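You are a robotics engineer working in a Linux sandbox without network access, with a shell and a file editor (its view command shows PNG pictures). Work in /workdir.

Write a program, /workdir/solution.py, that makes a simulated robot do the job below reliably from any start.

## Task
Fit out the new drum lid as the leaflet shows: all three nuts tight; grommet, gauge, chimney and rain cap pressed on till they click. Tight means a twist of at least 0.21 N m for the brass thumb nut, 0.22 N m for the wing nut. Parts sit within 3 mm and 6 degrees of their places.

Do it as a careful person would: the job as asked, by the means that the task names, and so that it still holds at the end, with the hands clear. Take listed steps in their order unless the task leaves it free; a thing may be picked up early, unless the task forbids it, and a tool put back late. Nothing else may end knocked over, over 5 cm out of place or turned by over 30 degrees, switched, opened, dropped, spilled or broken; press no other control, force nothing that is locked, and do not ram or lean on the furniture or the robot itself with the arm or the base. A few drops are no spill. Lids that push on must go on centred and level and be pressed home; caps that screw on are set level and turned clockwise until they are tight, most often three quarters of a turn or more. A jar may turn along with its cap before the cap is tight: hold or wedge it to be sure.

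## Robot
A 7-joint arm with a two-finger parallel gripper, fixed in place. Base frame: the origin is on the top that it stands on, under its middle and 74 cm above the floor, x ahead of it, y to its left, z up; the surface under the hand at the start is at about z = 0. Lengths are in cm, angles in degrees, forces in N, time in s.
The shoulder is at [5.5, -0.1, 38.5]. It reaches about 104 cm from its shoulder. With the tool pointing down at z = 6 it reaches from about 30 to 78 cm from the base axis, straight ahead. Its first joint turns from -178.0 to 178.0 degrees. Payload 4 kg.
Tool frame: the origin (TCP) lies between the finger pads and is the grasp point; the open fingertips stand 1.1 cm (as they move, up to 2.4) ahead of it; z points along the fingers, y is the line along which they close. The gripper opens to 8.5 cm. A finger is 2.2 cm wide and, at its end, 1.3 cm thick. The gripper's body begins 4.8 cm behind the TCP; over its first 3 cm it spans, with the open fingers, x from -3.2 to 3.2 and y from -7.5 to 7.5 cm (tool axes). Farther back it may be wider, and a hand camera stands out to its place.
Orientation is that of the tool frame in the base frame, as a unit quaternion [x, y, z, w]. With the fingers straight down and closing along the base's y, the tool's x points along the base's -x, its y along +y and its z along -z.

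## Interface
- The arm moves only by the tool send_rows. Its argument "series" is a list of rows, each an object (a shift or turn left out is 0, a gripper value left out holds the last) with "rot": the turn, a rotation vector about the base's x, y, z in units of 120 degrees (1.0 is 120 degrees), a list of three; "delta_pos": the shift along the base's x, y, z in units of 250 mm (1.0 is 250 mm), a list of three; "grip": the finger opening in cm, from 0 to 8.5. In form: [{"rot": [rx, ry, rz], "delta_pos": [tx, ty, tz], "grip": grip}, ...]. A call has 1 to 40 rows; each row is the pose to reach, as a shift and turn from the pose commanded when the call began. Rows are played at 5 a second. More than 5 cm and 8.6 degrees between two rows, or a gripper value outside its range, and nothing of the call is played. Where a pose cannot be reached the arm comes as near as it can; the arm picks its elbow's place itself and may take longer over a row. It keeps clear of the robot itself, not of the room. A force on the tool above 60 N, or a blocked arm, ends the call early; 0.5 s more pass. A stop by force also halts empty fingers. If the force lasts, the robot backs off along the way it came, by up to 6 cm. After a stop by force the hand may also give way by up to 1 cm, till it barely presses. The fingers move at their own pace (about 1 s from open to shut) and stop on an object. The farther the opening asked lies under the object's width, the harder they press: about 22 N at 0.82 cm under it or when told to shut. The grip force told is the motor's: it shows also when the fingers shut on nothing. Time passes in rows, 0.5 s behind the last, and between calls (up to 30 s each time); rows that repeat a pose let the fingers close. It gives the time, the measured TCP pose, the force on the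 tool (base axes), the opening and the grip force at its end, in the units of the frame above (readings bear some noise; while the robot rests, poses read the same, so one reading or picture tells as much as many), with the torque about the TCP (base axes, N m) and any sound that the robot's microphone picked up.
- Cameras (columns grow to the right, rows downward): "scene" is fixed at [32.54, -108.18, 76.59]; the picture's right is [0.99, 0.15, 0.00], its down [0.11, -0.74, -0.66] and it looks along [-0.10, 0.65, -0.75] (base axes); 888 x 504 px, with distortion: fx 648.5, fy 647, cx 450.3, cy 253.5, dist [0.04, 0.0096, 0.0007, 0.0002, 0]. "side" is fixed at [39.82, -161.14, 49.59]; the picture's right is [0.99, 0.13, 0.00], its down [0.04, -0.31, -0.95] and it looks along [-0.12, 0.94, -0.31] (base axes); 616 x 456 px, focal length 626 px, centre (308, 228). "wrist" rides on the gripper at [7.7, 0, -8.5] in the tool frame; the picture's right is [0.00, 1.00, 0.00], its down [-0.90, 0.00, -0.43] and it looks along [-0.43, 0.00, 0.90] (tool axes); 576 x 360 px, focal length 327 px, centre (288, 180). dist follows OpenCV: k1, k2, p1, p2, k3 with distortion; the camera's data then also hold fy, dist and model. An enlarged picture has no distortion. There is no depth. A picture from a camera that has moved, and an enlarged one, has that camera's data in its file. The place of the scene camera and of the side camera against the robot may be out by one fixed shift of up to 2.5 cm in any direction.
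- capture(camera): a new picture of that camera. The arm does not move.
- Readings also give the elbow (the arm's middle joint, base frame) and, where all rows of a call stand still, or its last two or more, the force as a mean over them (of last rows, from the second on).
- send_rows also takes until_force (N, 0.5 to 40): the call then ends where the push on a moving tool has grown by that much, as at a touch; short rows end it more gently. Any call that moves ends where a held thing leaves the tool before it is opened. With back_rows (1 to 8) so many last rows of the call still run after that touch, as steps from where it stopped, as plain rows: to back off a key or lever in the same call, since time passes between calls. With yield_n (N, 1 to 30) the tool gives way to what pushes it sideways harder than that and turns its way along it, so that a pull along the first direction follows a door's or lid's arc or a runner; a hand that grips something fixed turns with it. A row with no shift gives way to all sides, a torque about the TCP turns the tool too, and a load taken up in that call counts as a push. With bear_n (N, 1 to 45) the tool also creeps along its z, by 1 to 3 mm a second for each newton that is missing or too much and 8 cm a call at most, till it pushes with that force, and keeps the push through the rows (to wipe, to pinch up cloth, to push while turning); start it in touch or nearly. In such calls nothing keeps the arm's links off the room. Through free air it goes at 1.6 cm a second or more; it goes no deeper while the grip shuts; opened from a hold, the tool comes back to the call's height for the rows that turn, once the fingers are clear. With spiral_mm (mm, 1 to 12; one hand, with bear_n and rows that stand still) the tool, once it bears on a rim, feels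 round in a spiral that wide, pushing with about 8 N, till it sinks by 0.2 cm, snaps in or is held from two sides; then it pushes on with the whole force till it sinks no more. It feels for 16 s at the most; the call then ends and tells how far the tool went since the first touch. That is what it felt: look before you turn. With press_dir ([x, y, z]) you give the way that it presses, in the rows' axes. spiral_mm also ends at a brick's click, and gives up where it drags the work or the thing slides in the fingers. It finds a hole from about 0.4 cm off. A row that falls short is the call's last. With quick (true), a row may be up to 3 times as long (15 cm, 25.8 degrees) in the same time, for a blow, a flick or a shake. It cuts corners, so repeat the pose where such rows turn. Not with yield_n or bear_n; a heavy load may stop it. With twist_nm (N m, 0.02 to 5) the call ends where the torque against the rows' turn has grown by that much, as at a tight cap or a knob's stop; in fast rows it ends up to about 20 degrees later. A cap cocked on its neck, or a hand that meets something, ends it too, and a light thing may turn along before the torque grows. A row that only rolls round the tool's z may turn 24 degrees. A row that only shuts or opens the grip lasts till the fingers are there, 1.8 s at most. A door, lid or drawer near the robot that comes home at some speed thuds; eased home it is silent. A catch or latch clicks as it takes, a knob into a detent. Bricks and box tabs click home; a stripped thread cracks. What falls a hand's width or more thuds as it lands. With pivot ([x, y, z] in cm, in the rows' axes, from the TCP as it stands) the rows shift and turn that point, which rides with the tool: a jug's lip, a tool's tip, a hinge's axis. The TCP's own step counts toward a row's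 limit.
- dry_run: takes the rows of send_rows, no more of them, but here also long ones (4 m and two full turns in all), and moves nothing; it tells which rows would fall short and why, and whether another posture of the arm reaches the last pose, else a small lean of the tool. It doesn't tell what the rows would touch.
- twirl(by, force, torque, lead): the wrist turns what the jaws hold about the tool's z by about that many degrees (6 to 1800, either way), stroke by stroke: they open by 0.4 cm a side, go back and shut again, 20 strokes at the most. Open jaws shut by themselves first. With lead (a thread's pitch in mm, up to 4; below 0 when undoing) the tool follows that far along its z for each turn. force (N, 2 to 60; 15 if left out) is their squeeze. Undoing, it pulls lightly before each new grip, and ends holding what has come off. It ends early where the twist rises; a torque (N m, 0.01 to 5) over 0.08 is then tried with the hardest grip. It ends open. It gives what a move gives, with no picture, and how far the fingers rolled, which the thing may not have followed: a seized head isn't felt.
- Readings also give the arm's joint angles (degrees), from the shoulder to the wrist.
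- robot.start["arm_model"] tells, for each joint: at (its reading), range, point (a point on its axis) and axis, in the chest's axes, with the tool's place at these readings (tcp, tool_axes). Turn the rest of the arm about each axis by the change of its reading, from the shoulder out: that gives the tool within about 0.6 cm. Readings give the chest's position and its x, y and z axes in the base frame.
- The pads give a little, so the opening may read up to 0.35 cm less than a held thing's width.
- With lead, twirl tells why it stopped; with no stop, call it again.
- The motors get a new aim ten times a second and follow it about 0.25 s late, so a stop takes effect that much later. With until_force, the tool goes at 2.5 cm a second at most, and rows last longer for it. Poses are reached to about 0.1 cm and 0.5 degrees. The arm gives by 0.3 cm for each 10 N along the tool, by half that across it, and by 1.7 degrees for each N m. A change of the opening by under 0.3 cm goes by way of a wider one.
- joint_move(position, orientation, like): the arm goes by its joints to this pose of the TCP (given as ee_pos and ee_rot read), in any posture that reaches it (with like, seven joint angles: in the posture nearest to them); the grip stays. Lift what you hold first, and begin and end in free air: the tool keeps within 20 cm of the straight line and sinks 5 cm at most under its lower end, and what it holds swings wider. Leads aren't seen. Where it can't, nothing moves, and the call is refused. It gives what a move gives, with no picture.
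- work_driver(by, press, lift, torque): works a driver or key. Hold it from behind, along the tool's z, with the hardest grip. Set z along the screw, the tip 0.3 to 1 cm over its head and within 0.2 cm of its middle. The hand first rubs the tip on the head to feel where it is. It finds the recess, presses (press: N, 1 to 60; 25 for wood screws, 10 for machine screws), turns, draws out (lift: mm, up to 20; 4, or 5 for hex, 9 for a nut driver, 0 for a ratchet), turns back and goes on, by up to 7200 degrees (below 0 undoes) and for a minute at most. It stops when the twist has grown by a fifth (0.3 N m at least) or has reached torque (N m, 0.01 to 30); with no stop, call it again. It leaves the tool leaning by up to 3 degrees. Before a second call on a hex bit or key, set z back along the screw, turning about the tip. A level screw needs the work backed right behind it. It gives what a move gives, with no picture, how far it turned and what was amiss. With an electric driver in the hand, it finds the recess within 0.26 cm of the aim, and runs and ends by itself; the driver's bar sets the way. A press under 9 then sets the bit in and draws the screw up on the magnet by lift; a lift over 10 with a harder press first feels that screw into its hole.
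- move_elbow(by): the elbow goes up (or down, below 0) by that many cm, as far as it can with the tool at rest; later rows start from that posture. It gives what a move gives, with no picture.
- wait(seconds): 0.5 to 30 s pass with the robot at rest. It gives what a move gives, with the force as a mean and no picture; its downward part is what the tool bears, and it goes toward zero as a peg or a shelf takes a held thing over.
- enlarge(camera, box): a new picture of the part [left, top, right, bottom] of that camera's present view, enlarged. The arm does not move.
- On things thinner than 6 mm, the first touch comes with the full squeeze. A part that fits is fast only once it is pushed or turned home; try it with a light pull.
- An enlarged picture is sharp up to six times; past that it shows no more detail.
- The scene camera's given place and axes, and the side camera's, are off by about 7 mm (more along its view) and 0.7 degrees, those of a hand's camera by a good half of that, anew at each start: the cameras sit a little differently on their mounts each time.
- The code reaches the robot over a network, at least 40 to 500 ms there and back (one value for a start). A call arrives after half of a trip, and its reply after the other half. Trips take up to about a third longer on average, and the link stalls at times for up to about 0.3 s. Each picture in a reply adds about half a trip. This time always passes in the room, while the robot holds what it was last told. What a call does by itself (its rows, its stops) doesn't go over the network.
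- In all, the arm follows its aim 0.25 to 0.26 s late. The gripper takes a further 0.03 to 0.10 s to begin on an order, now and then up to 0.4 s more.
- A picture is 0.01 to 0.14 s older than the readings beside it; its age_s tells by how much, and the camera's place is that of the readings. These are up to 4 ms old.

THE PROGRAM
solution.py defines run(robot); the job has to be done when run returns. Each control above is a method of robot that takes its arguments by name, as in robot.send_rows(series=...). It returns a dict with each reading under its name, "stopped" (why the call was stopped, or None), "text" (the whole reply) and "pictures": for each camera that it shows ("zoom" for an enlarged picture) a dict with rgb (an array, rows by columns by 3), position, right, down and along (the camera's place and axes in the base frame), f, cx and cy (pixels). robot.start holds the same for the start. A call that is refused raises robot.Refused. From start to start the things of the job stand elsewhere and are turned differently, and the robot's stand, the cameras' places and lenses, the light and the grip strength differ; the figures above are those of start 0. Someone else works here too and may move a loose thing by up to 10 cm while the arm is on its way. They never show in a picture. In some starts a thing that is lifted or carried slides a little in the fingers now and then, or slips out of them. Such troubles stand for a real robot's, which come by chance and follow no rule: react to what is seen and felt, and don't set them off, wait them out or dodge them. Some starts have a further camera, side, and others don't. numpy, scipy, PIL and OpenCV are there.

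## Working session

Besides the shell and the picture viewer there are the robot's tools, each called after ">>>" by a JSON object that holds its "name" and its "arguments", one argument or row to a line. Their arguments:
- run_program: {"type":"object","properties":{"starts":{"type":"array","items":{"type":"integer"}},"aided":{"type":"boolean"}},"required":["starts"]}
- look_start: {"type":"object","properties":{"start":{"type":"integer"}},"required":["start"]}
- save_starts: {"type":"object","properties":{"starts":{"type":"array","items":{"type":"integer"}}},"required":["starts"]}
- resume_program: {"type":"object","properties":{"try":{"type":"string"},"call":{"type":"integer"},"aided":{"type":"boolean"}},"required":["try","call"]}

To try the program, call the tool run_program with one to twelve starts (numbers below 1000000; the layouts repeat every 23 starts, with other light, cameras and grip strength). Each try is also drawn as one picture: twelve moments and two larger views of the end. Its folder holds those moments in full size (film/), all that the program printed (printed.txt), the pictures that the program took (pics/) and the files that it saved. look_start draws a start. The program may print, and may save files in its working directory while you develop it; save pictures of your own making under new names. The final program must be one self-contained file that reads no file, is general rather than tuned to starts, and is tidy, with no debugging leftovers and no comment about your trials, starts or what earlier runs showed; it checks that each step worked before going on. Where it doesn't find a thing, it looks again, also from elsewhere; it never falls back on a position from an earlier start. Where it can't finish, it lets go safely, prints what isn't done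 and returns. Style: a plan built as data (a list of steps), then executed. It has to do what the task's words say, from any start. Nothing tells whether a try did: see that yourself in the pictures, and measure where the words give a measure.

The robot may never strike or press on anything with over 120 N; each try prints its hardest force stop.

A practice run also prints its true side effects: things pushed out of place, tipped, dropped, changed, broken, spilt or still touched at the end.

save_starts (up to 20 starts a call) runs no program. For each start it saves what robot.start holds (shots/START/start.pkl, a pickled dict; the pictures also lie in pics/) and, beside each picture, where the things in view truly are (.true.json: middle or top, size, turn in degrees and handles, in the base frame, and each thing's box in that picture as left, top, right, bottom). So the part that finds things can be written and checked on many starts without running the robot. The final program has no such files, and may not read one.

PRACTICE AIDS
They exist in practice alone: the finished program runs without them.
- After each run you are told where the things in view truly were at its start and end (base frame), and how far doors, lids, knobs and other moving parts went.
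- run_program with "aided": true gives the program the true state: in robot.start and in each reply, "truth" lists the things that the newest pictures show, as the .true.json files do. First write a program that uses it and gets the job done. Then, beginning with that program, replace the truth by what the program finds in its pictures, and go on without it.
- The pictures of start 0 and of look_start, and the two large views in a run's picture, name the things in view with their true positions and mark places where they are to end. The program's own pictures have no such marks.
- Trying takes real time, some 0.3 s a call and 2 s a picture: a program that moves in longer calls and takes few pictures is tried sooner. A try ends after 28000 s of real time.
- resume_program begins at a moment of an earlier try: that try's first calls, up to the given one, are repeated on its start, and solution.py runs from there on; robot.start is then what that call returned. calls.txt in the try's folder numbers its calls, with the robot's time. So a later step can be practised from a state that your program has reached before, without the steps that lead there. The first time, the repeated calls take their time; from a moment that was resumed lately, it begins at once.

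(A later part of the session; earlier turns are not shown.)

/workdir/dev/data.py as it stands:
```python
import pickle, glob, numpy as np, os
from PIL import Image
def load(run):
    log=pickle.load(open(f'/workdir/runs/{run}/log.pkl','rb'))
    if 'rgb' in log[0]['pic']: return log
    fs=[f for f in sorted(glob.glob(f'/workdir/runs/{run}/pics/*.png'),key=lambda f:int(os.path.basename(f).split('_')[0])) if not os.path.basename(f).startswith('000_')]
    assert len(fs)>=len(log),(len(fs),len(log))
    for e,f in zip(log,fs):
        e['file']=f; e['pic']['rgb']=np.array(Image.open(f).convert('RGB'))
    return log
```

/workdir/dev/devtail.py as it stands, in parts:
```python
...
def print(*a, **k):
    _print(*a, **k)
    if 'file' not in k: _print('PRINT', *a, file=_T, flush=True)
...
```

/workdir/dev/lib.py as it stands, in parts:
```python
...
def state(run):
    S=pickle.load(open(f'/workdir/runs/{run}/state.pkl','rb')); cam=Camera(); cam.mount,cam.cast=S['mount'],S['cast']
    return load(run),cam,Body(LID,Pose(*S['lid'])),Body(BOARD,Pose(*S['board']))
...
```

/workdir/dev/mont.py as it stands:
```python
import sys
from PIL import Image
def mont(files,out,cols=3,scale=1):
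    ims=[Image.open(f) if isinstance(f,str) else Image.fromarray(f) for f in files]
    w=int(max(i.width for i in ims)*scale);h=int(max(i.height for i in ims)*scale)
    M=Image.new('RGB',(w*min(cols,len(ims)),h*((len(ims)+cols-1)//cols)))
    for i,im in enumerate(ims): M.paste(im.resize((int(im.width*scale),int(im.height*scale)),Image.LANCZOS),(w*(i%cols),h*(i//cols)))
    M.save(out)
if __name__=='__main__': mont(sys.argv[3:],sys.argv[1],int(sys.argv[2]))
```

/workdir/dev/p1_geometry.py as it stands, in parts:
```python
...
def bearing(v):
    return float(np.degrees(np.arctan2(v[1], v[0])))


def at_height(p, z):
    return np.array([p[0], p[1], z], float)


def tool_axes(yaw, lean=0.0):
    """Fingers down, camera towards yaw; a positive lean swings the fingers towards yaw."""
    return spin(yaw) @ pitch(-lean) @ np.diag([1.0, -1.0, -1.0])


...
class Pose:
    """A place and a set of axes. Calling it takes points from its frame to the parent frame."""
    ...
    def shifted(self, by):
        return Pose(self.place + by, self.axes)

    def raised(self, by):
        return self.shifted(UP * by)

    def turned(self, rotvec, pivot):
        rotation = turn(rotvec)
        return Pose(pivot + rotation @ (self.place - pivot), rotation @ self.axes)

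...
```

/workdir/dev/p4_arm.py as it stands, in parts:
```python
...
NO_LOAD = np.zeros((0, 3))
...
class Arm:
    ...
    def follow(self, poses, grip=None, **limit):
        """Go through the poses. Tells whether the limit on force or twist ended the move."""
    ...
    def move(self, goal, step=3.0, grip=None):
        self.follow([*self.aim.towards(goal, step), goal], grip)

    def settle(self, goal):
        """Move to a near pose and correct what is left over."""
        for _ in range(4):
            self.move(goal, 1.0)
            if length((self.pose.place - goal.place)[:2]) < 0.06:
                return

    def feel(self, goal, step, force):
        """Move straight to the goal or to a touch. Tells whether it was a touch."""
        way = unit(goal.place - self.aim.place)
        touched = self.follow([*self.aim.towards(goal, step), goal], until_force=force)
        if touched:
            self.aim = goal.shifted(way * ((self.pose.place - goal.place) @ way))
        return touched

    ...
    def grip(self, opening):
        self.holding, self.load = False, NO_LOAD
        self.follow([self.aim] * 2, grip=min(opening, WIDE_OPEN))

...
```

```bash
cd /workdir/runs; awk '/=====/{print} /^sink/{p=1} /EXP end/{p=0} p' 014_start0/trace.txt | grep -v "picture\|spacer\|thumb" | sed -E 's/\[[-0-9., ]*\] g ([0-9.]+) [0-9.]+ \[[^]]*\]/g \1/; s/FORCE.*//; s/\[[-0-9.]+, [-0-9.]+, ([-0-9.]+)\] F/z \1 F/; s/ send [0-9]+//; s/ t [0-9.]+//' | cut -c1-110; grep -h "snap\|pop" 014_start0/trace.txt | cut -c1-60
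```

```text
===== handle bar call 14
===== damper disc call 14
===== washer call 14
===== wing nut call 14
===== grommet call 14
sink left 0.41 of 0.80 [0.0s]
    35 until=6.0 z 7.66 F [-0.8, -1.0, 1.0] g 2.4  row 4: 
    36 until=12.0 z 7.14 F [-1.4, -2.0, 0.0] g 2.43 snap row 12: 
EXP pull
    37 until=2 z 7.14 F [-2.7, -1.9, 0.0] g 2.39  row 3: 
    38 until=4 z 7.14 F [-2.1, -1.2, -0.1] g 2.39  row 6: 
    39 until=6 z 7.15 F [-0.5, -0.9, -1.0] g 2.39  row 4: 
    40 until=9 z 7.15 F [-0.9, 0.6, -0.7] g 2.39  row 13: 
    41 until=13 z 7.54 F [-0.4, 0.3, -10.3] g 2.39  
EXP push
    43 until=6.0 z 7.17 F [0.9, 1.7, -0.2] g 2.39  row 11: 
    44 until=12.0 z 7.17 F [0.9, 4.4, 3.5] g 2.39  row 6: 
    45 until=24.0 z 7.03 F [0.3, 1.8, 0.9] g 2.39  row 12: 
    46 until=36.0 z 7.11 F [0.7, 0.5, 3.8] g 2.39 pop row 16: 
EXP pull again
    47 until=2 z 7.81 F [0.8, -0.5, -0.1] g 2.39  
EXP push more
    48 until=5 z 7.11 F [-2.3, 0.2, 3.0] g 2.39  
    49 until=10 z 7.03 F [-0.3, 0.8, 0.0] g 2.39 snap row 11: 
    50 until=15 z 7.03 F [0.1, 0.3, 0.2] g 2.39  row 16: 
    51 until=20 z 7.03 F [-1.8, 3.3, 19.0] g 2.39  
EXP pull again
    52 until=2 z 7.03 F [-0.4, 0.5, 0.3] g 2.39  row 5: 
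    53 until=3 z 7.03 F [0.5, 0.4, 0.6] g 2.39  row 4: 
===== gauge call 59
sink left 1.84 of 4.20 [0.0s]
    81 until=6.0 z 10.2 F [-0.3, -0.1, -1.0] g 4.67  row 5: 
    82 until=12.0 z 8.48 F [-1.1, 0.8, 5.9] g 4.67 snap 
EXP pull
    83 until=2 z 8.48 F [-0.2, -0.1, 0.5] g 4.67  row 9: 
    84 until=4 z 8.48 F [0.1, 0.2, -0.1] g 4.67  row 4: 
    85 until=6 z 8.48 F [1.2, 0.3, -0.1] g 4.67  row 6: 
    86 until=9 z 9.05 F [-0.4, 2.9, -5.8] g 4.67  
EXP push
    88 until=6.0 z 9.04 F [-0.7, 1.2, -0.6] g 4.67  row 7: 
    89 until=12.0 z 8.47 F [-0.9, 1.5, -0.4] g 4.67  row 12: 
    90 until=24.0 z 7.19 F [0.5, 2.3, 17.5] g 4.57  
    91 until=36.0 z 6.82 F [1.5, 0.4, 2.7] g 4.57 pop row 19: 
EXP pull again
    92 until=2 z 6.83 F [0.8, -1.0, 0.2] g 4.57  row 3: 
EXP push more
    93 until=5 z 6.83 F [0.9, -2.4, 0.6] g 4.57  row 8: 
    94 until=10 z 6.83 F [0.8, -0.9, 0.5] g 4.57  row 10: 
    95 until=15 z 6.83 F [0.6, -0.6, 0.5] g 4.57  row 17: 
    96 until=20 z 6.88 F [-0.1, -0.3, 3.2] g 4.57  row 19: 
EXP pull again
    97 until=2 z 7.06 F [0.2, -0.2, -0.5] g 4.57  row 10: 
    98 until=3 z 6.92 F [-0.3, -0.1, 0.3] g 4.57  row 8: 
===== chimney call 105
sink left -0.00 of 1.43 [0.0s]
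EXP pull
    140 until=2 z 10.41 F [-0.1, -0.3, 0.0] g 4.28  row 2: 
    141 until=4 z 10.41 F [-0.1, -0.6, 0.0] g 4.28  row 2: 
    142 until=6 z 10.41 F [-0.3, -0.2, -0.2] g 4.28  row 4: 
    143 until=9 z 10.42 F [-0.3, 1.4, -1.5] g 4.28  row 10: 
    144 until=13 z 10.8 F [-0.2, -2.4, -11.6] g 4.28  
EXP push
    146 until=6.0 z 10.43 F [0.4, 1.4, -0.3] g 4.28  row 11: 
    147 until=12.0 z 10.42 F [1.0, 0.5, 0.2] g 4.28  row 6: 
    148 until=24.0 z 8.91 F [1.5, 1.3, 13.7] g 4.28  
    149 until=36.0 z 8.36 F [-0.7, -1.8, 3.0] g 4.6  row 20: 
EXP pull again
    150 until=2 z 8.36 F [0.5, -3.1, -3.0] g 4.54  row 2: 
EXP push more
    151 until=5 z 8.36 F [0.2, -2.6, 0.5] g 4.54  row 3: 
    152 until=10 z 8.36 F [0.4, -3.0, 0.7] g 4.54  row 13: 
    153 until=15 z 8.36 F [3.0, -1.2, 0.5] g 4.54  row 15: 
    154 until=20 z 8.36 F [0.0, -2.3, 15.6] g 4.54  
EXP pull again
    155 until=2 z 8.36 F [0.3, -2.6, -2.6] g 4.54  row 2: 
    156 until=3 z 8.36 F [-0.4, -2.4, 1.1] g 4.54  row 2: 
===== rain cap call 171
sink left -0.04 of 1.20 [0.0s]
EXP pull
    200 until=2 z 13.12 F [0.0, -0.5, 1.2] g 5.54  row 2: 
    201 until=4 z 13.79 F [0.7, -0.2, -0.6] g 5.54  
EXP push
    203 until=6.0 z 13.0 F [0.5, -0.8, 1.2] g 5.54  row 12: 
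    204 until=12.0 z 13.0 F [0.6, -0.3, 1.3] g 5.54  row 6: 
    205 until=24.0 z 11.3 F [-3.4, -2.0, 12.8] g 5.6  
    206 until=36.0 z 10.62 F [0.4, -1.7, 1.8] g 5.5  row 20: 
EXP pull again
    207 until=2 z 10.64 F [0.2, 0.3, 0.4] g 5.5  row 1: 
EXP push more
    208 until=5 z 10.65 F [0.6, -0.7, -0.1] g 5.5  row 5: 
    209 until=10 z 10.65 F [0.9, -1.2, 0.2] g 5.5  row 13: 
    210 until=15 z 10.66 F [0.0, -0.8, -0.1] g 5.5  row 13: 
    211 until=20 z 10.65 F [0.8, -0.6, 1.0] g 5.45  row 18: 
EXP pull again
    212 until=2 z 10.66 F [0.0, -0.3, -0.3] g 5.45  row 3: 
    213 until=3 z 10.66 F [-0.8, 0.2, 0.0] g 5.45  row 4: 
    36 send 22 until=12.0 t 105.0 [23.85, -30.53, 7.14] F [-
    46 send 22 until=36.0 t 129.0 [23.98, -30.43, 7.11] F [0
    49 send 19 until=10 t 140.7 [23.98, -30.43, 7.03] F [-0.
    82 send 22 until=12.0 t 213.8 [23.5, -30.62, 8.48] F [-1
    91 send 22 until=36.0 t 238.7 [23.6, -30.67, 6.82] F [1.
    137 send 9 until=4.0 t 401.4 [15.35, -22.26, 10.41] F [1
    195 send 9 until=4.0 t 543.2 [15.26, -22.05, 13.16] F [0
```

```bash
cd /workdir/dev; cat > t10.py <<'E'
from lib import *
import sys
L=load(sys.argv[1]); lo,hi=int(sys.argv[2]),int(sys.argv[3])
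for e in L:
    if lo<=e['n']<=hi:
        print(e['n'],e['tag'][:7],np.array(e['p']),'; '.join(f"{t['name'].split()[-1]} {np.array(t['centre'])} t{t.get('tilt')}" for t in e['truth'] or [] if any(w in t['name'] for w in sys.argv[4:]) and np.hypot(*(np.array(t['centre'][:2])-[15,-30]))<15))
E
python3 t10.py 014_start0 26 230 gromm gauge chimney cap | awk 'NF>5' | cut -c1-200; sed -n '/^    19[3-9] /p;/^    13[6-9] /p' ../runs/014_start0/trace.txt | cut -c1-150
```

```text
27 grommet [ 24.15 -30.63  10.35] grommet [ 23.6 -30.9   8. ] t3
28 grommet [ 24.15 -30.63  10.35] grommet [ 23.6 -30.9   8. ] t3
42 grommet [ 23.9  -30.49   7.54] grommet [ 23.5 -30.7   5.1] t1
57 grommet [ 27.83 -29.25  16.11] grommet [ 23.6 -30.6   4.7] t0
59 grommet [ 20.01 -33.66  16.23] grommet [ 23.6 -30.6   4.7] t0
61 gauge [ 50.57 -57.69  16.23] grommet [ 23.6 -30.6   4.7] t0
63 gauge [ 56.79 -51.95  15.98] grommet [ 23.6 -30.6   4.7] t0
65 gauge [ 53.43 -55.14  11.57] grommet [ 23.6 -30.6   4.7] t0
72 gauge [ 23.57 -30.59  15.04] grommet [ 23.6 -30.6   4.7] t0; gauge [ 23.6 -30.6  11.1] t0
73 gauge [ 23.57 -30.59  15.04] grommet [ 23.6 -30.6   4.7] t0; gauge [ 23.6 -30.6  11.1] t0
87 gauge [ 23.49 -30.65   9.05] grommet [ 23.6 -30.6   4.7] t0; gauge [ 23.6 -30.6   5.2] t0
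103 gauge [ 20.35 -33.53  14.64] grommet [ 23.5 -30.6   4.9] t0; gauge [ 23.5 -30.6   4.7] t0
105 gauge [ 27.89 -29.14  14.8 ] grommet [ 23.5 -30.6   4.9] t0; gauge [ 23.5 -30.6   4.7] t0
107 chimney [ 43.81 -55.82  18.54] grommet [ 23.5 -30.6   4.9] t0; gauge [ 23.5 -30.6   4.7] t0
109 chimney [ 36.34 -60.23  18.34] grommet [ 23.5 -30.6   4.9] t0; gauge [ 23.5 -30.6   4.7] t0
111 chimney [ 36.25 -63.95  30.11] grommet [ 23.5 -30.6   4.9] t0; gauge [ 23.5 -30.6   4.7] t0
113 chimney [ 46.89 -57.55  30.03] grommet [ 23.5 -30.6   4.9] t0; gauge [ 23.5 -30.6   4.7] t0
115 chimney [ 34.   -45.71  28.93] grommet [ 23.5 -30.6   4.9] t0; gauge [ 23.5 -30.6   4.7] t0
117 chimney [ 23.32 -51.04  29.06] grommet [ 23.5 -30.6   4.9] t0; gauge [ 23.5 -30.6   4.7] t0
119 chimney [ 37.89 -45.53  16.01] grommet [ 23.5 -30.6   4.9] t0; gauge [ 23.5 -30.6   4.7] t0
121 chimney [ 44.63 -39.91  15.88] grommet [ 23.5 -30.6   4.9] t0; gauge [ 23.5 -30.6   4.7] t0
123 chimney [ 41.39 -42.92  12.11] grommet [ 23.5 -30.6   4.9] t0; gauge [ 23.5 -30.6   4.7] t0
130 chimney [ 15.49 -22.36  14.1 ] pipe [ 15.4 -22.3  11.7] t0; grommet [ 23.5 -30.6   4.9] t0; gauge [ 23.5 -30.6   4.7] t0
131 chimney [ 15.49 -22.36  14.1 ] pipe [ 15.4 -22.3  11.7] t0; grommet [ 23.5 -30.6   4.9] t0; gauge [ 23.5 -30.6   4.7] t0
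145 chimney [ 15.31 -22.25  10.8 ] pipe [ 15.3 -22.2   8.4] t1; grommet [ 23.5 -30.6   5.1] t1; gauge [ 23.5 -30.6   5. ] t1
161 chimney [ 12.78 -26.63  17.4 ] pipe [ 15.2 -22.    8. ] t0; grommet [ 23.5 -30.4   4.9] t0; gauge [ 23.5 -30.4   4.7] t0
163 chimney [ 20.8  -23.02  17.22] pipe [ 15.2 -22.    8. ] t0; grommet [ 23.5 -30.4   4.9] t0; gauge [ 23.5 -30.4   4.7] t0
165 chimney [ 20.97 -24.67  21.46] pipe [ 15.2 -22.    8. ] t0; grommet [ 23.5 -30.4   4.9] t0; gauge [ 23.5 -30.4   4.7] t0
167 chimney [ 13.32 -28.07  21.44] pipe [ 15.2 -22.    8. ] t0; grommet [ 23.5 -30.4   4.9] t0; gauge [ 23.5 -30.4   4.7] t0
169 chimney [ 12.11 -25.76  19.64] pipe [ 15.2 -22.    8. ] t0; grommet [ 23.5 -30.4   4.9] t0; gauge [ 23.5 -30.4   4.7] t0
171 chimney [ 19.97 -21.97  19.73] pipe [ 15.2 -22.    8. ] t0; grommet [ 23.5 -30.4   4.9] t0; gauge [ 23.5 -30.4   4.7] t0
173 rain ca [ 43.62 -55.73  18.51] pipe [ 15.2 -22.    8. ] t0; grommet [ 23.5 -30.4   4.9] t0; gauge [ 23.5 -30.4   4.7] t0
175 rain ca [ 36.51 -59.95  18.34] pipe [ 15.2 -22.    8. ] t0; grommet [ 23.5 -30.4   4.9] t0; gauge [ 23.5 -30.4   4.7] t0
177 rain ca [ 43.92 -51.38  14.47] pipe [ 15.2 -22.    8. ] t0; grommet [ 23.5 -30.4   4.9] t0; gauge [ 23.5 -30.4   4.7] t0
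179 rain ca [ 50.58 -45.54  14.65] pipe [ 15.2 -22.    8. ] t0; grommet [ 23.5 -30.4   4.9] t0; gauge [ 23.5 -30.4   4.7] t0
181 rain ca [ 47.2  -48.84   8.24] pipe [ 15.2 -22.    8. ] t0; grommet [ 23.5 -30.4   4.9] t0; gauge [ 23.5 -30.4   4.7] t0
188 rain ca [ 15.41 -22.26  16.78] pipe [ 15.2 -22.    8. ] t0; cap [ 15.4 -22.2  16.1] t0; grommet [ 23.5 -30.4   4.9] t0; gauge [ 23.5 -30.4   4.7] t0
189 rain ca [ 15.41 -22.26  16.78] pipe [ 15.2 -22.    8. ] t0; cap [ 15.4 -22.2  16.1] t0; grommet [ 23.5 -30.4   4.9] t0; gauge [ 23.5 -30.4   4.7] t0
202 rain ca [ 15.21 -22.15  13.79] pipe [ 15.2 -22.1   8.8] t0; cap [ 15.2 -22.1  13.1] t0; grommet [ 23.5 -30.4   4.9] t0; gauge [ 23.5 -30.4   4.7] t0
218 rain ca [ 13.38 -27.63  21.39] pipe [ 15.2 -21.9   8. ] t0; cap [ 15.2 -21.9  12.3] t0; grommet [ 23.5 -30.4   4.9] t0; gauge [ 23.5 -30.4   4.7] t0
220 rain ca [ 21.01 -24.42  21.61] pipe [ 15.2 -21.9   8. ] t0; cap [ 15.2 -21.9  12.3] t0; grommet [ 23.5 -30.4   4.9] t0; gauge [ 23.5 -30.4   4.7] t0
222 rain ca [ 20.12 -21.62  23.78] pipe [ 15.2 -21.9   8. ] t0; cap [ 15.2 -21.9  12.3] t0; grommet [ 23.5 -30.4   4.9] t0; gauge [ 23.5 -30.4   4.7] t0
224 rain ca [ 12.05 -25.27  23.62] pipe [ 15.2 -21.9   8. ] t0; cap [ 15.2 -21.9  12.3] t0; grommet [ 23.5 -30.4   4.9] t0; gauge [ 23.5 -30.4   4.7] t0
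    136 send 2 until=4.0 t 399.3 [15.28, -22.18, 10.88] F [0.6, -0.5, -1.2] [-0.02, 0.01, 0.02] g 4.28 22.1 [-68, 36, -1, 137, 5, 15, 2]  
    137 send 9 until=4.0 t 401.4 [15.35, -22.26, 10.41] F [1.4, 1.1, -3.4] [-0.06, 0.11, 0.07] g 4.28 22.3 [-67, 36, -1, 137, 5, 14, 1] snap row 7: FO
    138 send 3 t 402.6 [15.35, -22.26, 10.41] F [0.63, 0.12, -3.95] [-0.02, 0.04, 0.0] g 4.28 21.8 [-67, 36, -1, 137, 5, 14, 1]  
    139 send 4 until=4.0 t 403.9 [15.35, -22.26, 10.41] F [-0.6, 0.4, 1.0] [-0.02, 0.03, 0.03] g 4.28 21.6 [-67, 36, -1, 137, 5, 14, 2]  row 3: FORCE 
    193 send 2 t 538.0 [15.27, -22.16, 14.62] F [-0.3, -0.5, 0.1] [0.0, -0.01, -0.01] g 5.54 21.5 [-67, 28, 0, 137, 3, 22, 4]  
    194 send 13 until=4.0 t 541.2 [15.29, -22.05, 13.58] F [0.3, -1.2, -0.1] [0.01, -0.01, 0.03] g 5.54 21.7 [-67, 30, 0, 138, 3, 19, 4]  
    195 send 9 until=4.0 t 543.2 [15.26, -22.05, 13.16] F [0.1, 0.3, -0.7] [0.03, 0.01, 0.03] g 5.54 21.7 [-67, 31, 0, 138, 2, 18, 4] snap, pop row 7:
    196 send 3 t 544.5 [15.26, -22.04, 13.16] F [0.11, -0.14, 0.03] [-0.02, 0.0, 0.05] g 5.54 21.2 [-67, 31, 0, 138, 2, 18, 4]  
    197 send 5 until=4.0 t 545.7 [15.26, -22.04, 13.03] F [0.5, -0.5, -1.3] [-0.03, 0.05, 0.01] g 5.54 21.9 [-67, 31, 0, 138, 2, 18, 4]  row 3: FORCE 
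    198 send 3 t 546.9 [15.19, -22.06, 13.16] F [0.41, -0.16, -0.83] [0.0, -0.08, 0.05] g 5.54 22.0 [-67, 31, 0, 138, 2, 18, 4]  
    199 send 4 until=4.0 t 548.1 [15.22, -22.07, 13.05] F [0.1, -0.4, -2.2] [-0.02, 0.0, 0.02] g 5.54 21.8 [-66, 31, 0, 138, 3, 18, 3]  row 3: FORCE b
```

```bash
cd /workdir/dev; cat > rawx.sh <<'E'
#!/bin/bash
# usage: rawx.sh file-with-def-exp(arm)
cd /workdir/dev
cat p1_geometry.py p2_shapes.py p3_vision.py p4_arm.py > ../solution.py
cat >> ../solution.py <<'P'
np.set_printoptions(suppress=True, precision=2, linewidth=200)
class XArm(Arm):
    def __init__(s, robot):
        s.robot, s.state, s.sounds, s.holding, s.load = robot, dict(robot.start), [], False, NO_LOAD
        s.aim = s.pose; s.out = open('x.txt', 'w'); s.quiet = False
    def say(s, *a): print(*a, file=s.out, flush=True)
    def act(s, control, **k):
        r = getattr(s.robot, control)(**k); s.state.update(r); s.sounds.append(str(r.get('heard', '')))
        s.aim = s.pose
        if not s.quiet or r.get('heard'): s.say(' ', *[f'{a[:5]}={b}' for a, b in k.items() if a != 'series'], r['ee_pos'], 'F', r.get('mean force', r['ft_force']), r['wrist_torque'], 'g', r['grip_width'], r.get('heard', ''), 'STOP' if r['stopped'] else '')
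        return r['stopped'] or ''
    def truth(s, *names):
        T = s.robot.capture(camera='wrist')['truth']
        s.say('T', '; '.join(f"{t['name'].split()[-1]} {t['centre']} t{t.get('tilt')}" for t in T if any(n in t['name'] for n in names)))
        return {t['name'].split()[-1]: np.array(t['centre']) for t in T}
def run(robot): exp(XArm(robot))
P
cat $1 >> ../solution.py
E
chmod +x rawx.sh; cat > /tmp/e1.py <<'E'
def exp(a):
    a.truth('chimney','cap','lid')
    p = a.aim
    a.follow([p]*3)
    for d in np.arange(0.3, 1.75, 0.1):
        a.follow([p.raised(-d)]*3); a.aim = p.raised(-d)
    a.truth('chimney','cap','lid')
    a.say('pull'); t = a.feel(a.aim.raised(2.2), 0.1, 6); a.truth('chimney','cap','lid')
    if not t:
        a.say('push'); a.feel(p.raised(-1.9), 0.1, 6); a.truth('chimney','cap','lid')
        a.say('pull'); t = a.feel(a.aim.raised(1.0), 0.1, 5); a.truth('chimney','cap','lid')
E
./rawx.sh /tmp/e1.py
```

```text
(no output)
```

>>> {"name": "resume_program", "arguments": {
  "try": "014_start0",
  "call": 193,
  "aided": true
}}

```text
start 0: the program ran to its end; ended at 585 s after 24 calls; force stops 0; side effects: lid cowl is still touched; picture: runs/015_start0/film.png
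truly, at the start (base frame, cm): new drum lid middle [13.8, -31.8, 5.0], turned -46.0 degrees; steel spacer middle [28.3, -53.7, 2.2], turned -45.0 degrees; steel spacer middle [31.8, -57.3, 2.2], turned -45.0 degrees; wooden handle bar middle [28.6, -63.3, 2.8], turned -45.0 degrees; damper disc middle [36.1, -49.5, 2.9], turned -45.0 degrees; copper washer middle [42.4, -55.9, 2.2], turned -45.0 degrees; brass thumb nut middle [36.4, -61.9, 1.8], turned -45.0 degrees; brass thumb nut middle [41.0, -66.5, 1.8], turned -45.0 degrees; wing nut middle [37.5, -72.1, 2.1], turned -45.0 degrees; chimney pipe middle [41.4, -42.8, 4.5], turned -45.0 degrees; red rain cap middle [47.4, -48.8, 3.0], turned -45.0 degrees; blue grommet middle [48.1, -60.8, 2.4], turned -45.0 degrees; pit gauge middle [53.7, -55.2, 4.5], turned -45.0 degrees; hardware board middle [39.2, -56.9, 2.8], turned -45.0 degrees; leaflet middle [44.4, -21.4, 13.3], turned -41.0 degrees
truly, at the end (base frame, cm): new drum lid middle [13.8, -31.7, 5.0], turned -46.0 degrees; steel spacer middle [28.3, -53.7, 2.2], turned -45.0 degrees; steel spacer middle [31.8, -57.3, 2.2], turned -45.0 degrees; wooden handle bar middle [28.6, -63.3, 2.8], turned -45.0 degrees; damper disc middle [36.1, -49.5, 2.9], turned -45.0 degrees; copper washer middle [42.4, -55.9, 2.2], turned -45.0 degrees; brass thumb nut middle [36.4, -61.9, 1.8], turned -45.0 degrees; brass thumb nut middle [41.0, -66.5, 1.8], turned -45.0 degrees; wing nut middle [37.5, -72.1, 2.1], turned -45.0 degrees; chimney pipe middle [15.1, -22.3, 9.0], turned -45.0 degrees; red rain cap middle [15.1, -22.3, 13.3], turned -45.0 degrees; blue grommet middle [23.5, -30.7, 4.7], turned -83.0 degrees; pit gauge middle [23.5, -30.7, 4.6], turned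 -43.0 degrees; leaflet middle [44.4, -21.4, 13.3], turned -41.0 degrees; brown takeout box left inner wall middle [18.9, -20.3, -29.8], turned to 0.0 degrees (shut 90.0, open 0.0); brown takeout box left outer wall middle [23.5, -24.9, -29.8], turned to 0.0 degrees (shut 90.0, open 0.0)
truly, parts that move: brown takeout box right inner wall turns from 90 (shut) to 0 (open) degrees: 0 at the start, 0 to 0 on the way, 0 at the end; brown takeout box left outer wall turns from 90 (shut) to 0 (open) degrees: 0 at the start, 0 to 0 on the way, 0 at the end; brown takeout box left front ear turns from 90 (shut) to 0 (open) degrees: -0 at the start, -0 to -0 on the way, -0 at the end; brown takeout box right outer wall turns from 90 (shut) to 0 (open) degrees: 0 at the start, 0 to 0 on the way, 0 at the end; brown takeout box left inner wall turns from 90 (shut) to 0 (open) degrees: 0 at the start, 0 to 0 on the way, 0 at the end
```

```bash
cd /workdir/runs; cat $(ls -d 015*)/x.txt
```

```text
T lid [13.8, -31.7, 5.0] t0; pipe [15.2, -22.3, 8.0] t0; cap [15.1, -22.2, 13.9] t1
  [15.14, -22.24, 14.68] F [-0.17, -0.05, -0.92] [0.0, -0.01, 0.02] g 5.57  
  [15.11, -22.22, 14.39] F [-0.14, -0.24, -0.4] [-0.01, 0.02, 0.01] g 5.57  
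  [15.12, -22.22, 14.26] F [0.18, 0.12, -0.67] [-0.02, -0.02, -0.01] g 5.57  
  [15.12, -22.24, 14.14] F [0.19, -0.07, -0.74] [0.03, -0.01, 0.03] g 5.57  
  [15.14, -22.19, 14.13] F [0.93, -1.17, -0.56] [-0.06, -0.04, -0.04] g 5.57  
  [15.24, -22.11, 13.89] F [0.29, -0.43, -0.36] [-0.02, 0.01, -0.02] g 5.57  
  [15.22, -22.12, 13.78] F [0.57, 0.06, -0.49] [-0.02, 0.01, 0.01] g 5.57  
  [15.13, -22.13, 13.77] F [0.07, -0.2, -0.34] [-0.03, 0.0, 0.0] g 5.57  
  [15.13, -22.13, 13.76] F [0.76, -1.03, -0.8] [0.03, -0.03, 0.0] g 5.57  
  [15.14, -22.15, 13.52] F [-0.09, -0.65, -0.58] [0.0, 0.0, 0.04] g 5.57  
  [15.14, -22.0, 13.45] F [0.15, -0.83, -0.22] [0.03, 0.02, -0.01] g 5.57 pop 
  [15.04, -22.09, 13.39] F [0.43, -0.15, 0.43] [0.02, 0.01, -0.03] g 5.57  
  [15.17, -22.09, 13.3] F [-0.03, -0.17, 1.45] [0.05, -0.02, 0.01] g 5.57  
  [15.06, -22.07, 13.29] F [0.22, -0.21, 1.99] [0.0, -0.04, -0.02] g 5.57  
  [15.1, -22.07, 13.18] F [0.56, 0.47, 3.63] [-0.01, -0.04, 0.01] g 5.57 snap 
  [15.1, -22.07, 13.18] F [0.25, 0.4, 3.45] [0.01, -0.05, 0.04] g 5.57  
T lid [13.8, -31.7, 5.0] t0; pipe [15.1, -22.2, 8.1] t2; cap [15.1, -22.1, 12.4] t2
pull
  until=6 [15.24, -22.23, 15.11] F [0.0, 0.9, -1.9] [-0.01, 0.02, 0.01] g 5.57  
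T lid [13.8, -31.7, 5.0] t0; pipe [15.3, -22.3, 10.0] t1; cap [15.2, -22.2, 14.3] t1
push
  until=6 [15.18, -22.24, 13.23] F [1.2, 0.2, 0.6] [0.01, -0.04, -0.01] g 5.57  STOP
T lid [13.8, -31.7, 5.0] t0; pipe [15.2, -22.2, 8.1] t1; cap [15.1, -22.2, 12.5] t1
pull
  until=5 [15.15, -22.26, 14.08] F [-0.7, -0.6, -1.1] [0.05, 0.0, 0.03] g 5.57  
T lid [13.8, -31.7, 5.0] t0; pipe [15.1, -22.3, 9.0] t1; cap [15.1, -22.3, 13.3] t1
```

```bash
cd /workdir/dev; cat > /tmp/e1.py <<'E'
def exp(a):
    p = a.aim
    a.follow([p]*3)
    q = p.raised(-0.85); a.move(q, 0.1); a.aim = q
    a.truth('chimney','cap')
    for d in np.arange(0.04, 1.0, 0.04):
        r = q.shifted(np.array([d, 0, 0])); a.follow([r]*3); a.aim = r
        if d > 0.2 and round(d/0.04) % 3 == 0: a.truth('chimney','cap')
        if 'pop' in a.sounds[-1]: break
    a.truth('chimney','cap')
    a.move(q, 0.1); a.aim = q
    a.say('cap on'); a.feel(p.raised(-2.2), 0.1, 8)
    a.say('lift'); a.feel(a.aim.raised(3.0), 0.3, 6); a.truth('chimney','cap')
    a.settle(Pose([15.2, -22.25, a.aim.place[2] - 1], p.axes))
    for f in (3, 6, 9, 13, 18):
        a.feel(Pose([15.2, -22.25, 12.3], p.axes), 0.1, f); a.truth('chimney','cap')
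        if 'snap' in a.sounds[-1]: break
    a.say('pull'); t = a.feel(a.aim.raised(1.0), 0.1, 4); a.truth('chimney','cap')
E
./rawx.sh /tmp/e1.py
```

```text
(no output)
```

>>> {"name": "resume_program", "arguments": {
  "try": "014_start0",
  "call": 193,
  "aided": true
}}

```text
start 0: the program ran to its end; ended at 589 s after 29 calls; force stops 0; side effects: lid cowl is still touched; picture: runs/016_start0/film.png
truly, at the start (base frame, cm): new drum lid middle [13.8, -31.8, 5.0], turned -46.0 degrees; steel spacer middle [28.3, -53.7, 2.2], turned -45.0 degrees; steel spacer middle [31.8, -57.3, 2.2], turned -45.0 degrees; wooden handle bar middle [28.6, -63.3, 2.8], turned -45.0 degrees; damper disc middle [36.1, -49.5, 2.9], turned -45.0 degrees; copper washer middle [42.4, -55.9, 2.2], turned -45.0 degrees; brass thumb nut middle [36.4, -61.9, 1.8], turned -45.0 degrees; brass thumb nut middle [41.0, -66.5, 1.8], turned -45.0 degrees; wing nut middle [37.5, -72.1, 2.1], turned -45.0 degrees; chimney pipe middle [41.4, -42.8, 4.5], turned -45.0 degrees; red rain cap middle [47.4, -48.8, 3.0], turned -45.0 degrees; blue grommet middle [48.1, -60.8, 2.4], turned -45.0 degrees; pit gauge middle [53.7, -55.2, 4.5], turned -45.0 degrees; hardware board middle [39.2, -56.9, 2.8], turned -45.0 degrees; leaflet middle [44.4, -21.4, 13.3], turned -41.0 degrees
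truly, at the end (base frame, cm): new drum lid middle [13.8, -31.7, 5.0], turned -46.0 degrees; steel spacer middle [28.3, -53.7, 2.2], turned -45.0 degrees; steel spacer middle [31.8, -57.3, 2.2], turned -45.0 degrees; wooden handle bar middle [28.6, -63.3, 2.8], turned -45.0 degrees; damper disc middle [36.1, -49.5, 2.9], turned -45.0 degrees; copper washer middle [42.4, -55.9, 2.2], turned -45.0 degrees; brass thumb nut middle [36.4, -61.9, 1.8], turned -45.0 degrees; brass thumb nut middle [41.0, -66.5, 1.8], turned -45.0 degrees; wing nut middle [37.5, -72.1, 2.1], turned -45.0 degrees; chimney pipe middle [15.2, -22.3, 8.4], turned -46.0 degrees; red rain cap middle [15.1, -22.2, 12.7], turned -46.0 degrees; blue grommet middle [23.5, -30.7, 4.7], turned -83.0 degrees; pit gauge middle [23.5, -30.7, 4.6], turned -43.0 degrees; leaflet middle [44.4, -21.4, 13.3], turned -41.0 degrees; brown takeout box left inner wall middle [18.9, -20.3, -29.8], turned to 0.0 degrees (shut 90.0, open 0.0); brown takeout box left outer wall middle [23.5, -24.9, -29.8], turned to 0.0 degrees (shut 90.0, open 0.0)
truly, parts that move: brown takeout box left inner wall turns from 90 (shut) to 0 (open) degrees: 0 at the start, 0 to 0 on the way, 0 at the end; brown takeout box left outer wall turns from 90 (shut) to 0 (open) degrees: 0 at the start, 0 to 0 on the way, 0 at the end
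```

```bash
cd /workdir/runs; cat $(ls -d 016*)/x.txt
```

```text
  [15.14, -22.24, 14.68] F [0.21, -0.03, -0.51] [0.0, -0.01, 0.02] g 5.57  
  [15.11, -22.15, 13.8] F [2.0, -1.1, 0.4] [-0.03, -0.09, 0.02] g 5.57  
T pipe [15.2, -22.3, 8.0] t0; cap [15.1, -22.1, 13.0] t3
  [15.12, -22.14, 13.79] F [0.94, -0.39, -0.09] [-0.04, -0.04, 0.0] g 5.57  
  [15.22, -22.16, 13.73] F [-0.04, -0.03, -0.66] [0.02, 0.0, 0.03] g 5.57  
  [15.23, -22.14, 13.81] F [-0.16, -0.11, -0.7] [-0.01, 0.03, 0.01] g 5.57  
  [15.32, -22.11, 13.8] F [-0.86, -0.06, -0.57] [-0.02, 0.02, 0.05] g 5.57  
  [15.39, -22.12, 13.78] F [0.12, 0.05, -0.18] [-0.03, 0.03, 0.01] g 5.57 pop 
T pipe [15.3, -22.3, 8.0] t1; cap [15.4, -22.1, 13.0] t3
  [15.18, -22.13, 13.75] F [-0.5, 0.3, -0.7] [0.04, 0.01, 0.02] g 5.57  
cap on
  until=8 [15.22, -22.29, 13.11] F [1.1, -1.7, 0.3] [-0.05, 0.0, 0.0] g 5.57 snap STOP
lift
  until=6 [15.11, -22.12, 16.14] F [0.1, 0.2, -1.8] [0.02, 0.01, 0.04] g 5.57  
T pipe [15.1, -22.2, 11.0] t1; cap [15.1, -22.1, 15.4] t1
  [15.2, -22.01, 15.07] F [0.4, -1.1, -1.7] [0.01, 0.05, 0.0] g 5.57  
  [15.22, -22.13, 15.15] F [0.3, 0.5, -2.5] [0.01, -0.02, 0.01] g 5.57  
  [15.22, -22.12, 15.15] F [0.7, -1.1, -2.5] [0.01, 0.0, 0.02] g 5.57  
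  [15.1, -22.23, 15.07] F [-0.4, 0.4, -0.8] [-0.02, 0.01, 0.02] g 5.57  
  until=3 [15.26, -22.29, 13.26] F [0.4, 0.5, -0.8] [0.0, -0.03, -0.01] g 5.57  STOP
T pipe [15.2, -22.3, 8.2] t0; cap [15.2, -22.3, 12.5] t1
  until=6 [15.26, -22.38, 13.1] F [-0.5, 0.3, 1.7] [-0.02, -0.02, -0.03] g 5.57  STOP
T pipe [15.2, -22.3, 8.0] t0; cap [15.2, -22.3, 12.3] t0
  until=9 [15.24, -22.37, 13.1] F [-1.0, 0.6, 0.9] [0.01, -0.01, 0.0] g 5.57  STOP
T pipe [15.2, -22.3, 8.0] t0; cap [15.2, -22.3, 12.3] t0
  until=13 [15.24, -22.31, 13.1] F [0.1, -1.2, 0.1] [-0.02, -0.01, -0.02] g 5.57  STOP
T pipe [15.2, -22.3, 8.0] t0; cap [15.2, -22.3, 12.3] t0
  until=18 [15.21, -22.35, 13.0] F [1.3, 1.0, 16.1] [0.02, -0.02, 0.01] g 5.57  
T pipe [15.2, -22.3, 8.0] t0; cap [15.2, -22.3, 12.3] t0
pull
  until=4 [15.14, -22.28, 13.34] F [-0.2, 0.7, -0.7] [0.01, -0.01, 0.02] g 5.57  
T pipe [15.2, -22.3, 8.3] t1; cap [15.1, -22.2, 12.7] t1
```

```bash
cd /workdir/dev; cat > /tmp/e1.py <<'E'
def exp(a):
    p = a.aim
    q = p.raised(-0.5); a.move(q, 0.1); a.aim = q
    a.truth('chimney','cap')
    a.grip(7.2); T = a.truth('chimney','cap')
    a.move(a.aim.raised(5.0), 1.0); a.grip(0); T = a.truth('chimney','cap')
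    top = Pose([*T['cap'][:2], 10.3 + 4.0 + 2.4], tool_axes(bearing(p.axes[:, 0]), 0) if 0 else p.axes)
    top = top.shifted(at_height(T['cap'], 14.3) - top(UP * 2.37))
    a.settle(top.raised(1.5))
    a.feel(top.raised(-0.3), 0.1, 1.5); a.truth('chimney','cap')
    r = a.aim
    for d in np.arange(0.05, 0.8, 0.05):
        if 'snap' in ''.join(a.sounds): break
        a.follow([r.raised(-d)]*3); a.aim = r.raised(-d)
    a.move(a.aim.raised(2.0), 1.0); a.truth('chimney','cap')
    a.grip(7.2); a.settle(Pose([15.25, -22.3, 15], p.axes)); a.move(Pose([15.25, -22.3, 13.1], p.axes), 0.5); a.grip(5.3)
    a.say('pull'); t = a.feel(a.aim.raised(1.0), 0.1, 3); a.truth('chimney','cap')
E
./rawx.sh /tmp/e1.py
```

```text
(no output)
```

>>> {"name": "resume_program", "arguments": {
  "try": "014_start0",
  "call": 193,
  "aided": true
}}

```text
start 0: the program ran to its end; ended at 581 s after 24 calls; force stops 0; side effects: lid cowl is still touched; picture: runs/017_start0/film.png
truly, at the start (base frame, cm): new drum lid middle [13.8, -31.8, 5.0], turned -46.0 degrees; steel spacer middle [28.3, -53.7, 2.2], turned -45.0 degrees; steel spacer middle [31.8, -57.3, 2.2], turned -45.0 degrees; wooden handle bar middle [28.6, -63.3, 2.8], turned -45.0 degrees; damper disc middle [36.1, -49.5, 2.9], turned -45.0 degrees; copper washer middle [42.4, -55.9, 2.2], turned -45.0 degrees; brass thumb nut middle [36.4, -61.9, 1.8], turned -45.0 degrees; brass thumb nut middle [41.0, -66.5, 1.8], turned -45.0 degrees; wing nut middle [37.5, -72.1, 2.1], turned -45.0 degrees; chimney pipe middle [41.4, -42.8, 4.5], turned -45.0 degrees; red rain cap middle [47.4, -48.8, 3.0], turned -45.0 degrees; blue grommet middle [48.1, -60.8, 2.4], turned -45.0 degrees;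 pit gauge middle [53.7, -55.2, 4.5], turned -45.0 degrees; hardware board middle [39.2, -56.9, 2.8], turned -45.0 degrees; leaflet middle [44.4, -21.4, 13.3], turned -41.0 degrees
truly, at the end (base frame, cm): new drum lid middle [13.8, -31.7, 5.0], turned -46.0 degrees; steel spacer middle [28.3, -53.7, 2.2], turned -45.0 degrees; steel spacer middle [31.8, -57.3, 2.2], turned -45.0 degrees; wooden handle bar middle [28.6, -63.3, 2.8], turned -45.0 degrees; damper disc middle [36.1, -49.5, 2.9], turned -45.0 degrees; copper washer middle [42.4, -55.9, 2.2], turned -45.0 degrees; brass thumb nut middle [36.4, -61.9, 1.8], turned -45.0 degrees; brass thumb nut middle [41.0, -66.5, 1.8], turned -45.0 degrees; wing nut middle [37.5, -72.1, 2.1], turned -45.0 degrees; chimney pipe middle [15.2, -22.2, 8.9], turned -45.0 degrees; red rain cap middle [15.2, -22.2, 13.3], turned -46.0 degrees; blue grommet middle [23.5, -30.7, 4.7], turned -83.0 degrees; pit gauge middle [23.5, -30.7, 4.6], turned -43.0 degrees; leaflet middle [44.4, -21.4, 13.3], turned -41.0 degrees; brown takeout box left inner wall middle [18.9, -20.3, -29.8], turned to 0.0 degrees (shut 90.0, open 0.0); brown takeout box left outer wall middle [23.5, -24.9, -29.8], turned to 0.0 degrees (shut 90.0, open 0.0)
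truly, parts that move: brown takeout box left inner wall turns from 90 (shut) to 0 (open) degrees: 0 at the start, 0 to 0 on the way, 0 at the end; brown takeout box left outer wall turns from 90 (shut) to 0 (open) degrees: 0 at the start, 0 to 0 on the way, 0 at the end
```

```bash
cd /workdir/runs; cat $(ls -d 017*)/x.txt
```

```text
  [15.11, -22.17, 14.2] F [0.7, -0.1, -0.3] [0.0, -0.01, 0.02] g 5.57  
T pipe [15.2, -22.3, 8.0] t0; cap [15.1, -22.1, 13.4] t1
  [15.11, -22.17, 14.2] F [-0.13, -0.18, 0.11] [-0.01, 0.02, 0.01] g 7.23  
T pipe [15.2, -22.3, 8.0] t0; cap [15.3, -22.3, 12.5] t0
  [15.15, -22.06, 19.16] F [-0.2, 0.6, 0.5] [0.01, 0.0, -0.02] g 7.23  
  [15.15, -22.06, 19.15] F [-0.17, -0.06, 0.04] [-0.01, 0.03, -0.01] g 0.0  
T pipe [15.2, -22.3, 8.0] t0; cap [15.3, -22.3, 12.5] t0
  [15.54, -22.49, 18.21] F [0.4, -0.4, -0.3] [-0.02, -0.01, 0.03] g 0.0  
  [15.54, -22.47, 18.12] F [0.2, 0.5, -0.1] [0.01, -0.02, 0.01] g 0.0  
  [15.54, -22.6, 18.1] F [-0.1, -0.7, 0.0] [0.01, 0.06, 0.02] g 0.0  
  [15.42, -22.56, 18.19] F [0.3, -0.6, 1.0] [0.01, 0.02, -0.03] g 0.0  
  until=1.5 [15.44, -22.58, 16.84] F [1.1, 0.1, 0.6] [-0.01, -0.03, 0.0] g 0.0 snap STOP
T pipe [15.2, -22.3, 8.0] t0; cap [15.2, -22.3, 12.4] t0
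  [15.44, -22.54, 18.82] F [0.4, -1.0, -0.6] [0.02, 0.0, 0.0] g 0.0  
T pipe [15.2, -22.3, 8.0] t0; cap [15.2, -22.3, 12.4] t0
  [15.44, -22.53, 18.79] F [0.13, 0.19, 0.1] [-0.01, -0.03, -0.01] g 7.28  
  [15.12, -22.27, 15.01] F [-0.6, -0.5, -0.1] [0.03, 0.0, 0.03] g 7.28  
  [15.2, -22.35, 15.02] F [0.7, -1.1, -0.8] [0.01, 0.0, 0.02] g 7.28  
  [15.19, -22.24, 15.03] F [-0.5, 0.3, 0.6] [0.0, 0.01, 0.02] g 7.28  
  [15.18, -22.24, 15.04] F [0.6, -0.1, 0.4] [0.01, -0.01, 0.01] g 7.28  
  [15.34, -22.43, 13.1] F [-0.5, -0.3, -0.3] [0.02, 0.0, 0.0] g 7.28  
  [15.33, -22.43, 13.07] F [0.03, -0.19, 0.07] [0.01, -0.02, -0.02] g 5.56 pop 
pull
  until=3 [15.25, -22.29, 14.0] F [-0.3, 0.6, -1.9] [-0.01, -0.02, 0.03] g 5.56  
T pipe [15.2, -22.2, 8.9] t1; cap [15.2, -22.2, 13.3] t1
```

```bash
cd /workdir/dev; cat > /tmp/e1.py <<'E'
def exp(a):
    p = a.aim; a.quiet = True
    q = p.raised(-0.85); a.move(q, 0.1); a.aim = q
    a.move(q.shifted(np.array([0.45, 0, 0])), 0.1); a.move(q, 0.1)
    a.feel(p.raised(-2.2), 0.1, 8)
    at = lambda z: Pose([15.24, -22.33, z], p.axes)
    def again(h):
        a.quiet = True; a.say('lift', h); a.move(at(13.1 + h), 1.0); a.settle(at(15)); a.quiet = False
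        a.feel(at(12.3), 0.1, 3); a.truth('chimney','cap')
    again(8)
    a.feel(at(12.3), 0.1, 7); a.truth('chimney','cap')
    a.say('pull'); a.feel(a.aim.raised(1.0), 0.1, 4); a.truth('chimney','cap')
    again(3)
    a.quiet = True; a.grip(7.2); a.move(a.aim.raised(5.0), 1.0); a.grip(0); T = a.truth('chimney','cap')
    top = p.shifted(at_height(T['cap'], 14.3) - p(UP * 2.37)); a.settle(top.raised(1.0)); a.quiet = False
    for f in (2, 5, 9):
        a.feel(top.raised(-0.6), 0.1, f); a.truth('chimney','cap')
    a.quiet = True; a.move(a.aim.raised(2.0), 1.0); a.grip(7.2); a.settle(at(15)); a.move(at(13.1), 0.5); a.quiet = False; a.grip(0)
    a.say('pull'); a.feel(a.aim.raised(1.0), 0.1, 4); a.truth('chimney','cap')
    a.say('pry'); a.move(at(13.1), 0.2); 
    for k in (4, 8, 12):
        a.feel(at(13.1).turned([k, 0, 0], np.array([15.24, -22.33, 11.0])).raised(0.01), 0.1, 8); a.truth('chimney','cap')
E
./rawx.sh /tmp/e1.py
```

```text
(no output)
```

>>> {"name": "resume_program", "arguments": {
  "try": "014_start0",
  "call": 193,
  "aided": true
}}

```text
start 0: the program ran to its end; ended at 614 s after 45 calls; force stops 0; side effects: lid cowl is still touched; picture: runs/018_start0/film.png
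truly, at the start (base frame, cm): new drum lid middle [13.8, -31.8, 5.0], turned -46.0 degrees; steel spacer middle [28.3, -53.7, 2.2], turned -45.0 degrees; steel spacer middle [31.8, -57.3, 2.2], turned -45.0 degrees; wooden handle bar middle [28.6, -63.3, 2.8], turned -45.0 degrees; damper disc middle [36.1, -49.5, 2.9], turned -45.0 degrees; copper washer middle [42.4, -55.9, 2.2], turned -45.0 degrees; brass thumb nut middle [36.4, -61.9, 1.8], turned -45.0 degrees; brass thumb nut middle [41.0, -66.5, 1.8], turned -45.0 degrees; wing nut middle [37.5, -72.1, 2.1], turned -45.0 degrees; chimney pipe middle [41.4, -42.8, 4.5], turned -45.0 degrees; red rain cap middle [47.4, -48.8, 3.0], turned -45.0 degrees; blue grommet middle [48.1, -60.8, 2.4], turned -45.0 degrees; pit gauge middle [53.7, -55.2, 4.5], turned -45.0 degrees; hardware board middle [39.2, -56.9, 2.8], turned -45.0 degrees; leaflet middle [44.4, -21.4, 13.3], turned -41.0 degrees
truly, at the end (base frame, cm): new drum lid middle [13.8, -31.7, 5.0], turned -46.0 degrees; steel spacer middle [28.3, -53.7, 2.2], turned -45.0 degrees; steel spacer middle [31.8, -57.3, 2.2], turned -45.0 degrees; wooden handle bar middle [28.6, -63.3, 2.8], turned -45.0 degrees; damper disc middle [36.1, -49.5, 2.9], turned -45.0 degrees; copper washer middle [42.4, -55.9, 2.2], turned -45.0 degrees; brass thumb nut middle [36.4, -61.9, 1.8], turned -45.0 degrees; brass thumb nut middle [41.0, -66.5, 1.8], turned -45.0 degrees; wing nut middle [37.5, -72.1, 2.1], turned -45.0 degrees; chimney pipe middle [15.3, -22.4, 8.1], turned -48.0 degrees; red rain cap middle [15.2, -22.7, 12.5], turned -47.0 degrees; blue grommet middle [23.5, -30.7, 4.7], turned -83.0 degrees; pit gauge middle [23.5, -30.7, 4.6], turned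 -43.0 degrees; leaflet middle [44.4, -21.4, 13.3], turned -41.0 degrees; brown takeout box left inner wall middle [18.9, -20.3, -29.8], turned to 0.0 degrees (shut 90.0, open 0.0); brown takeout box left outer wall middle [23.5, -24.9, -29.8], turned to 0.0 degrees (shut 90.0, open 0.0)
truly, parts that move: brown takeout box left inner wall turns from 90 (shut) to 0 (open) degrees: 0 at the start, 0 to 0 on the way, 0 at the end; brown takeout box left outer wall turns from 90 (shut) to 0 (open) degrees: 0 at the start, 0 to 0 on the way, 0 at the end
```

```bash
cd /workdir/runs; cat $(ls -d 018*)/x.txt
```

```text
  [15.64, -22.18, 13.82] F [-0.3, -0.6, -0.6] [-0.02, 0.0, 0.03] g 5.57 pop 
  until=8 [15.2, -22.27, 13.1] F [0.2, -1.4, 1.1] [-0.07, 0.0, -0.01] g 5.57 snap STOP
lift 8
  until=3 [15.31, -22.28, 14.6] F [-0.7, 0.3, -0.1] [-0.01, 0.0, 0.0] g 5.57  STOP
T pipe [15.3, -22.4, 9.5] t1; cap [15.3, -22.3, 13.8] t1
  until=7 [15.25, -22.37, 13.21] F [0.5, -0.3, 3.7] [0.02, 0.02, 0.02] g 5.57  STOP
T pipe [15.2, -22.3, 8.1] t0; cap [15.2, -22.3, 12.5] t0
pull
  until=4 [15.33, -22.32, 14.21] F [0.0, 0.0, -1.8] [0.0, 0.01, 0.0] g 5.57  
T pipe [15.3, -22.3, 9.1] t0; cap [15.3, -22.3, 13.5] t0
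lift 3
  until=3 [15.25, -22.35, 14.5] F [0.4, 0.3, -2.1] [0.01, 0.01, 0.02] g 5.57  STOP
T pipe [15.2, -22.4, 9.4] t1; cap [15.2, -22.3, 13.7] t1
T pipe [15.2, -22.3, 8.0] t0; cap [15.2, -22.3, 12.3] t0
  until=2 [15.4, -22.62, 16.72] F [-0.2, -0.4, 0.2] [-0.01, 0.05, 0.03] g 0.01  STOP
T pipe [15.2, -22.3, 8.0] t0; cap [15.2, -22.3, 12.3] t0
  until=5 [15.4, -22.61, 16.72] F [0.9, 0.1, 1.4] [0.02, 0.0, -0.02] g 0.01  STOP
T pipe [15.2, -22.3, 8.0] t0; cap [15.2, -22.3, 12.3] t0
  until=9 [15.4, -22.62, 16.72] F [-0.1, 0.9, 1.0] [0.03, 0.04, 0.03] g 0.01  STOP
T pipe [15.2, -22.3, 8.0] t0; cap [15.2, -22.3, 12.3] t0
  [15.25, -22.29, 13.1] F [-0.09, 0.12, 0.25] [0.0, 0.04, 0.0] g 5.51  
pull
  until=4 [15.24, -22.37, 14.1] F [0.1, -0.4, -1.9] [0.0, 0.0, 0.01] g 5.51  
T pipe [15.3, -22.3, 9.0] t0; cap [15.2, -22.3, 13.3] t0
pry
  [15.23, -22.28, 13.24] F [0.8, -0.9, 2.1] [-0.04, 0.0, 0.0] g 5.51  
  until=8 [15.21, -22.53, 13.24] F [-2.1, -1.4, 0.5] [-0.09, 0.12, 0.04] g 5.51  
T pipe [15.3, -22.4, 8.2] t2; cap [15.2, -22.5, 12.5] t2
  until=8 [15.13, -22.68, 13.22] F [-4.1, -0.7, 3.2] [-0.22, 0.33, 0.03] g 5.51  
T pipe [15.2, -22.4, 8.1] t3; cap [15.2, -22.6, 12.4] t3
  until=8 [15.23, -22.76, 13.16] F [-4.2, -1.5, 4.1] [-0.14, 0.36, 0.09] g 5.51  
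T pipe [15.3, -22.4, 8.1] t4; cap [15.2, -22.7, 12.5] t4
```

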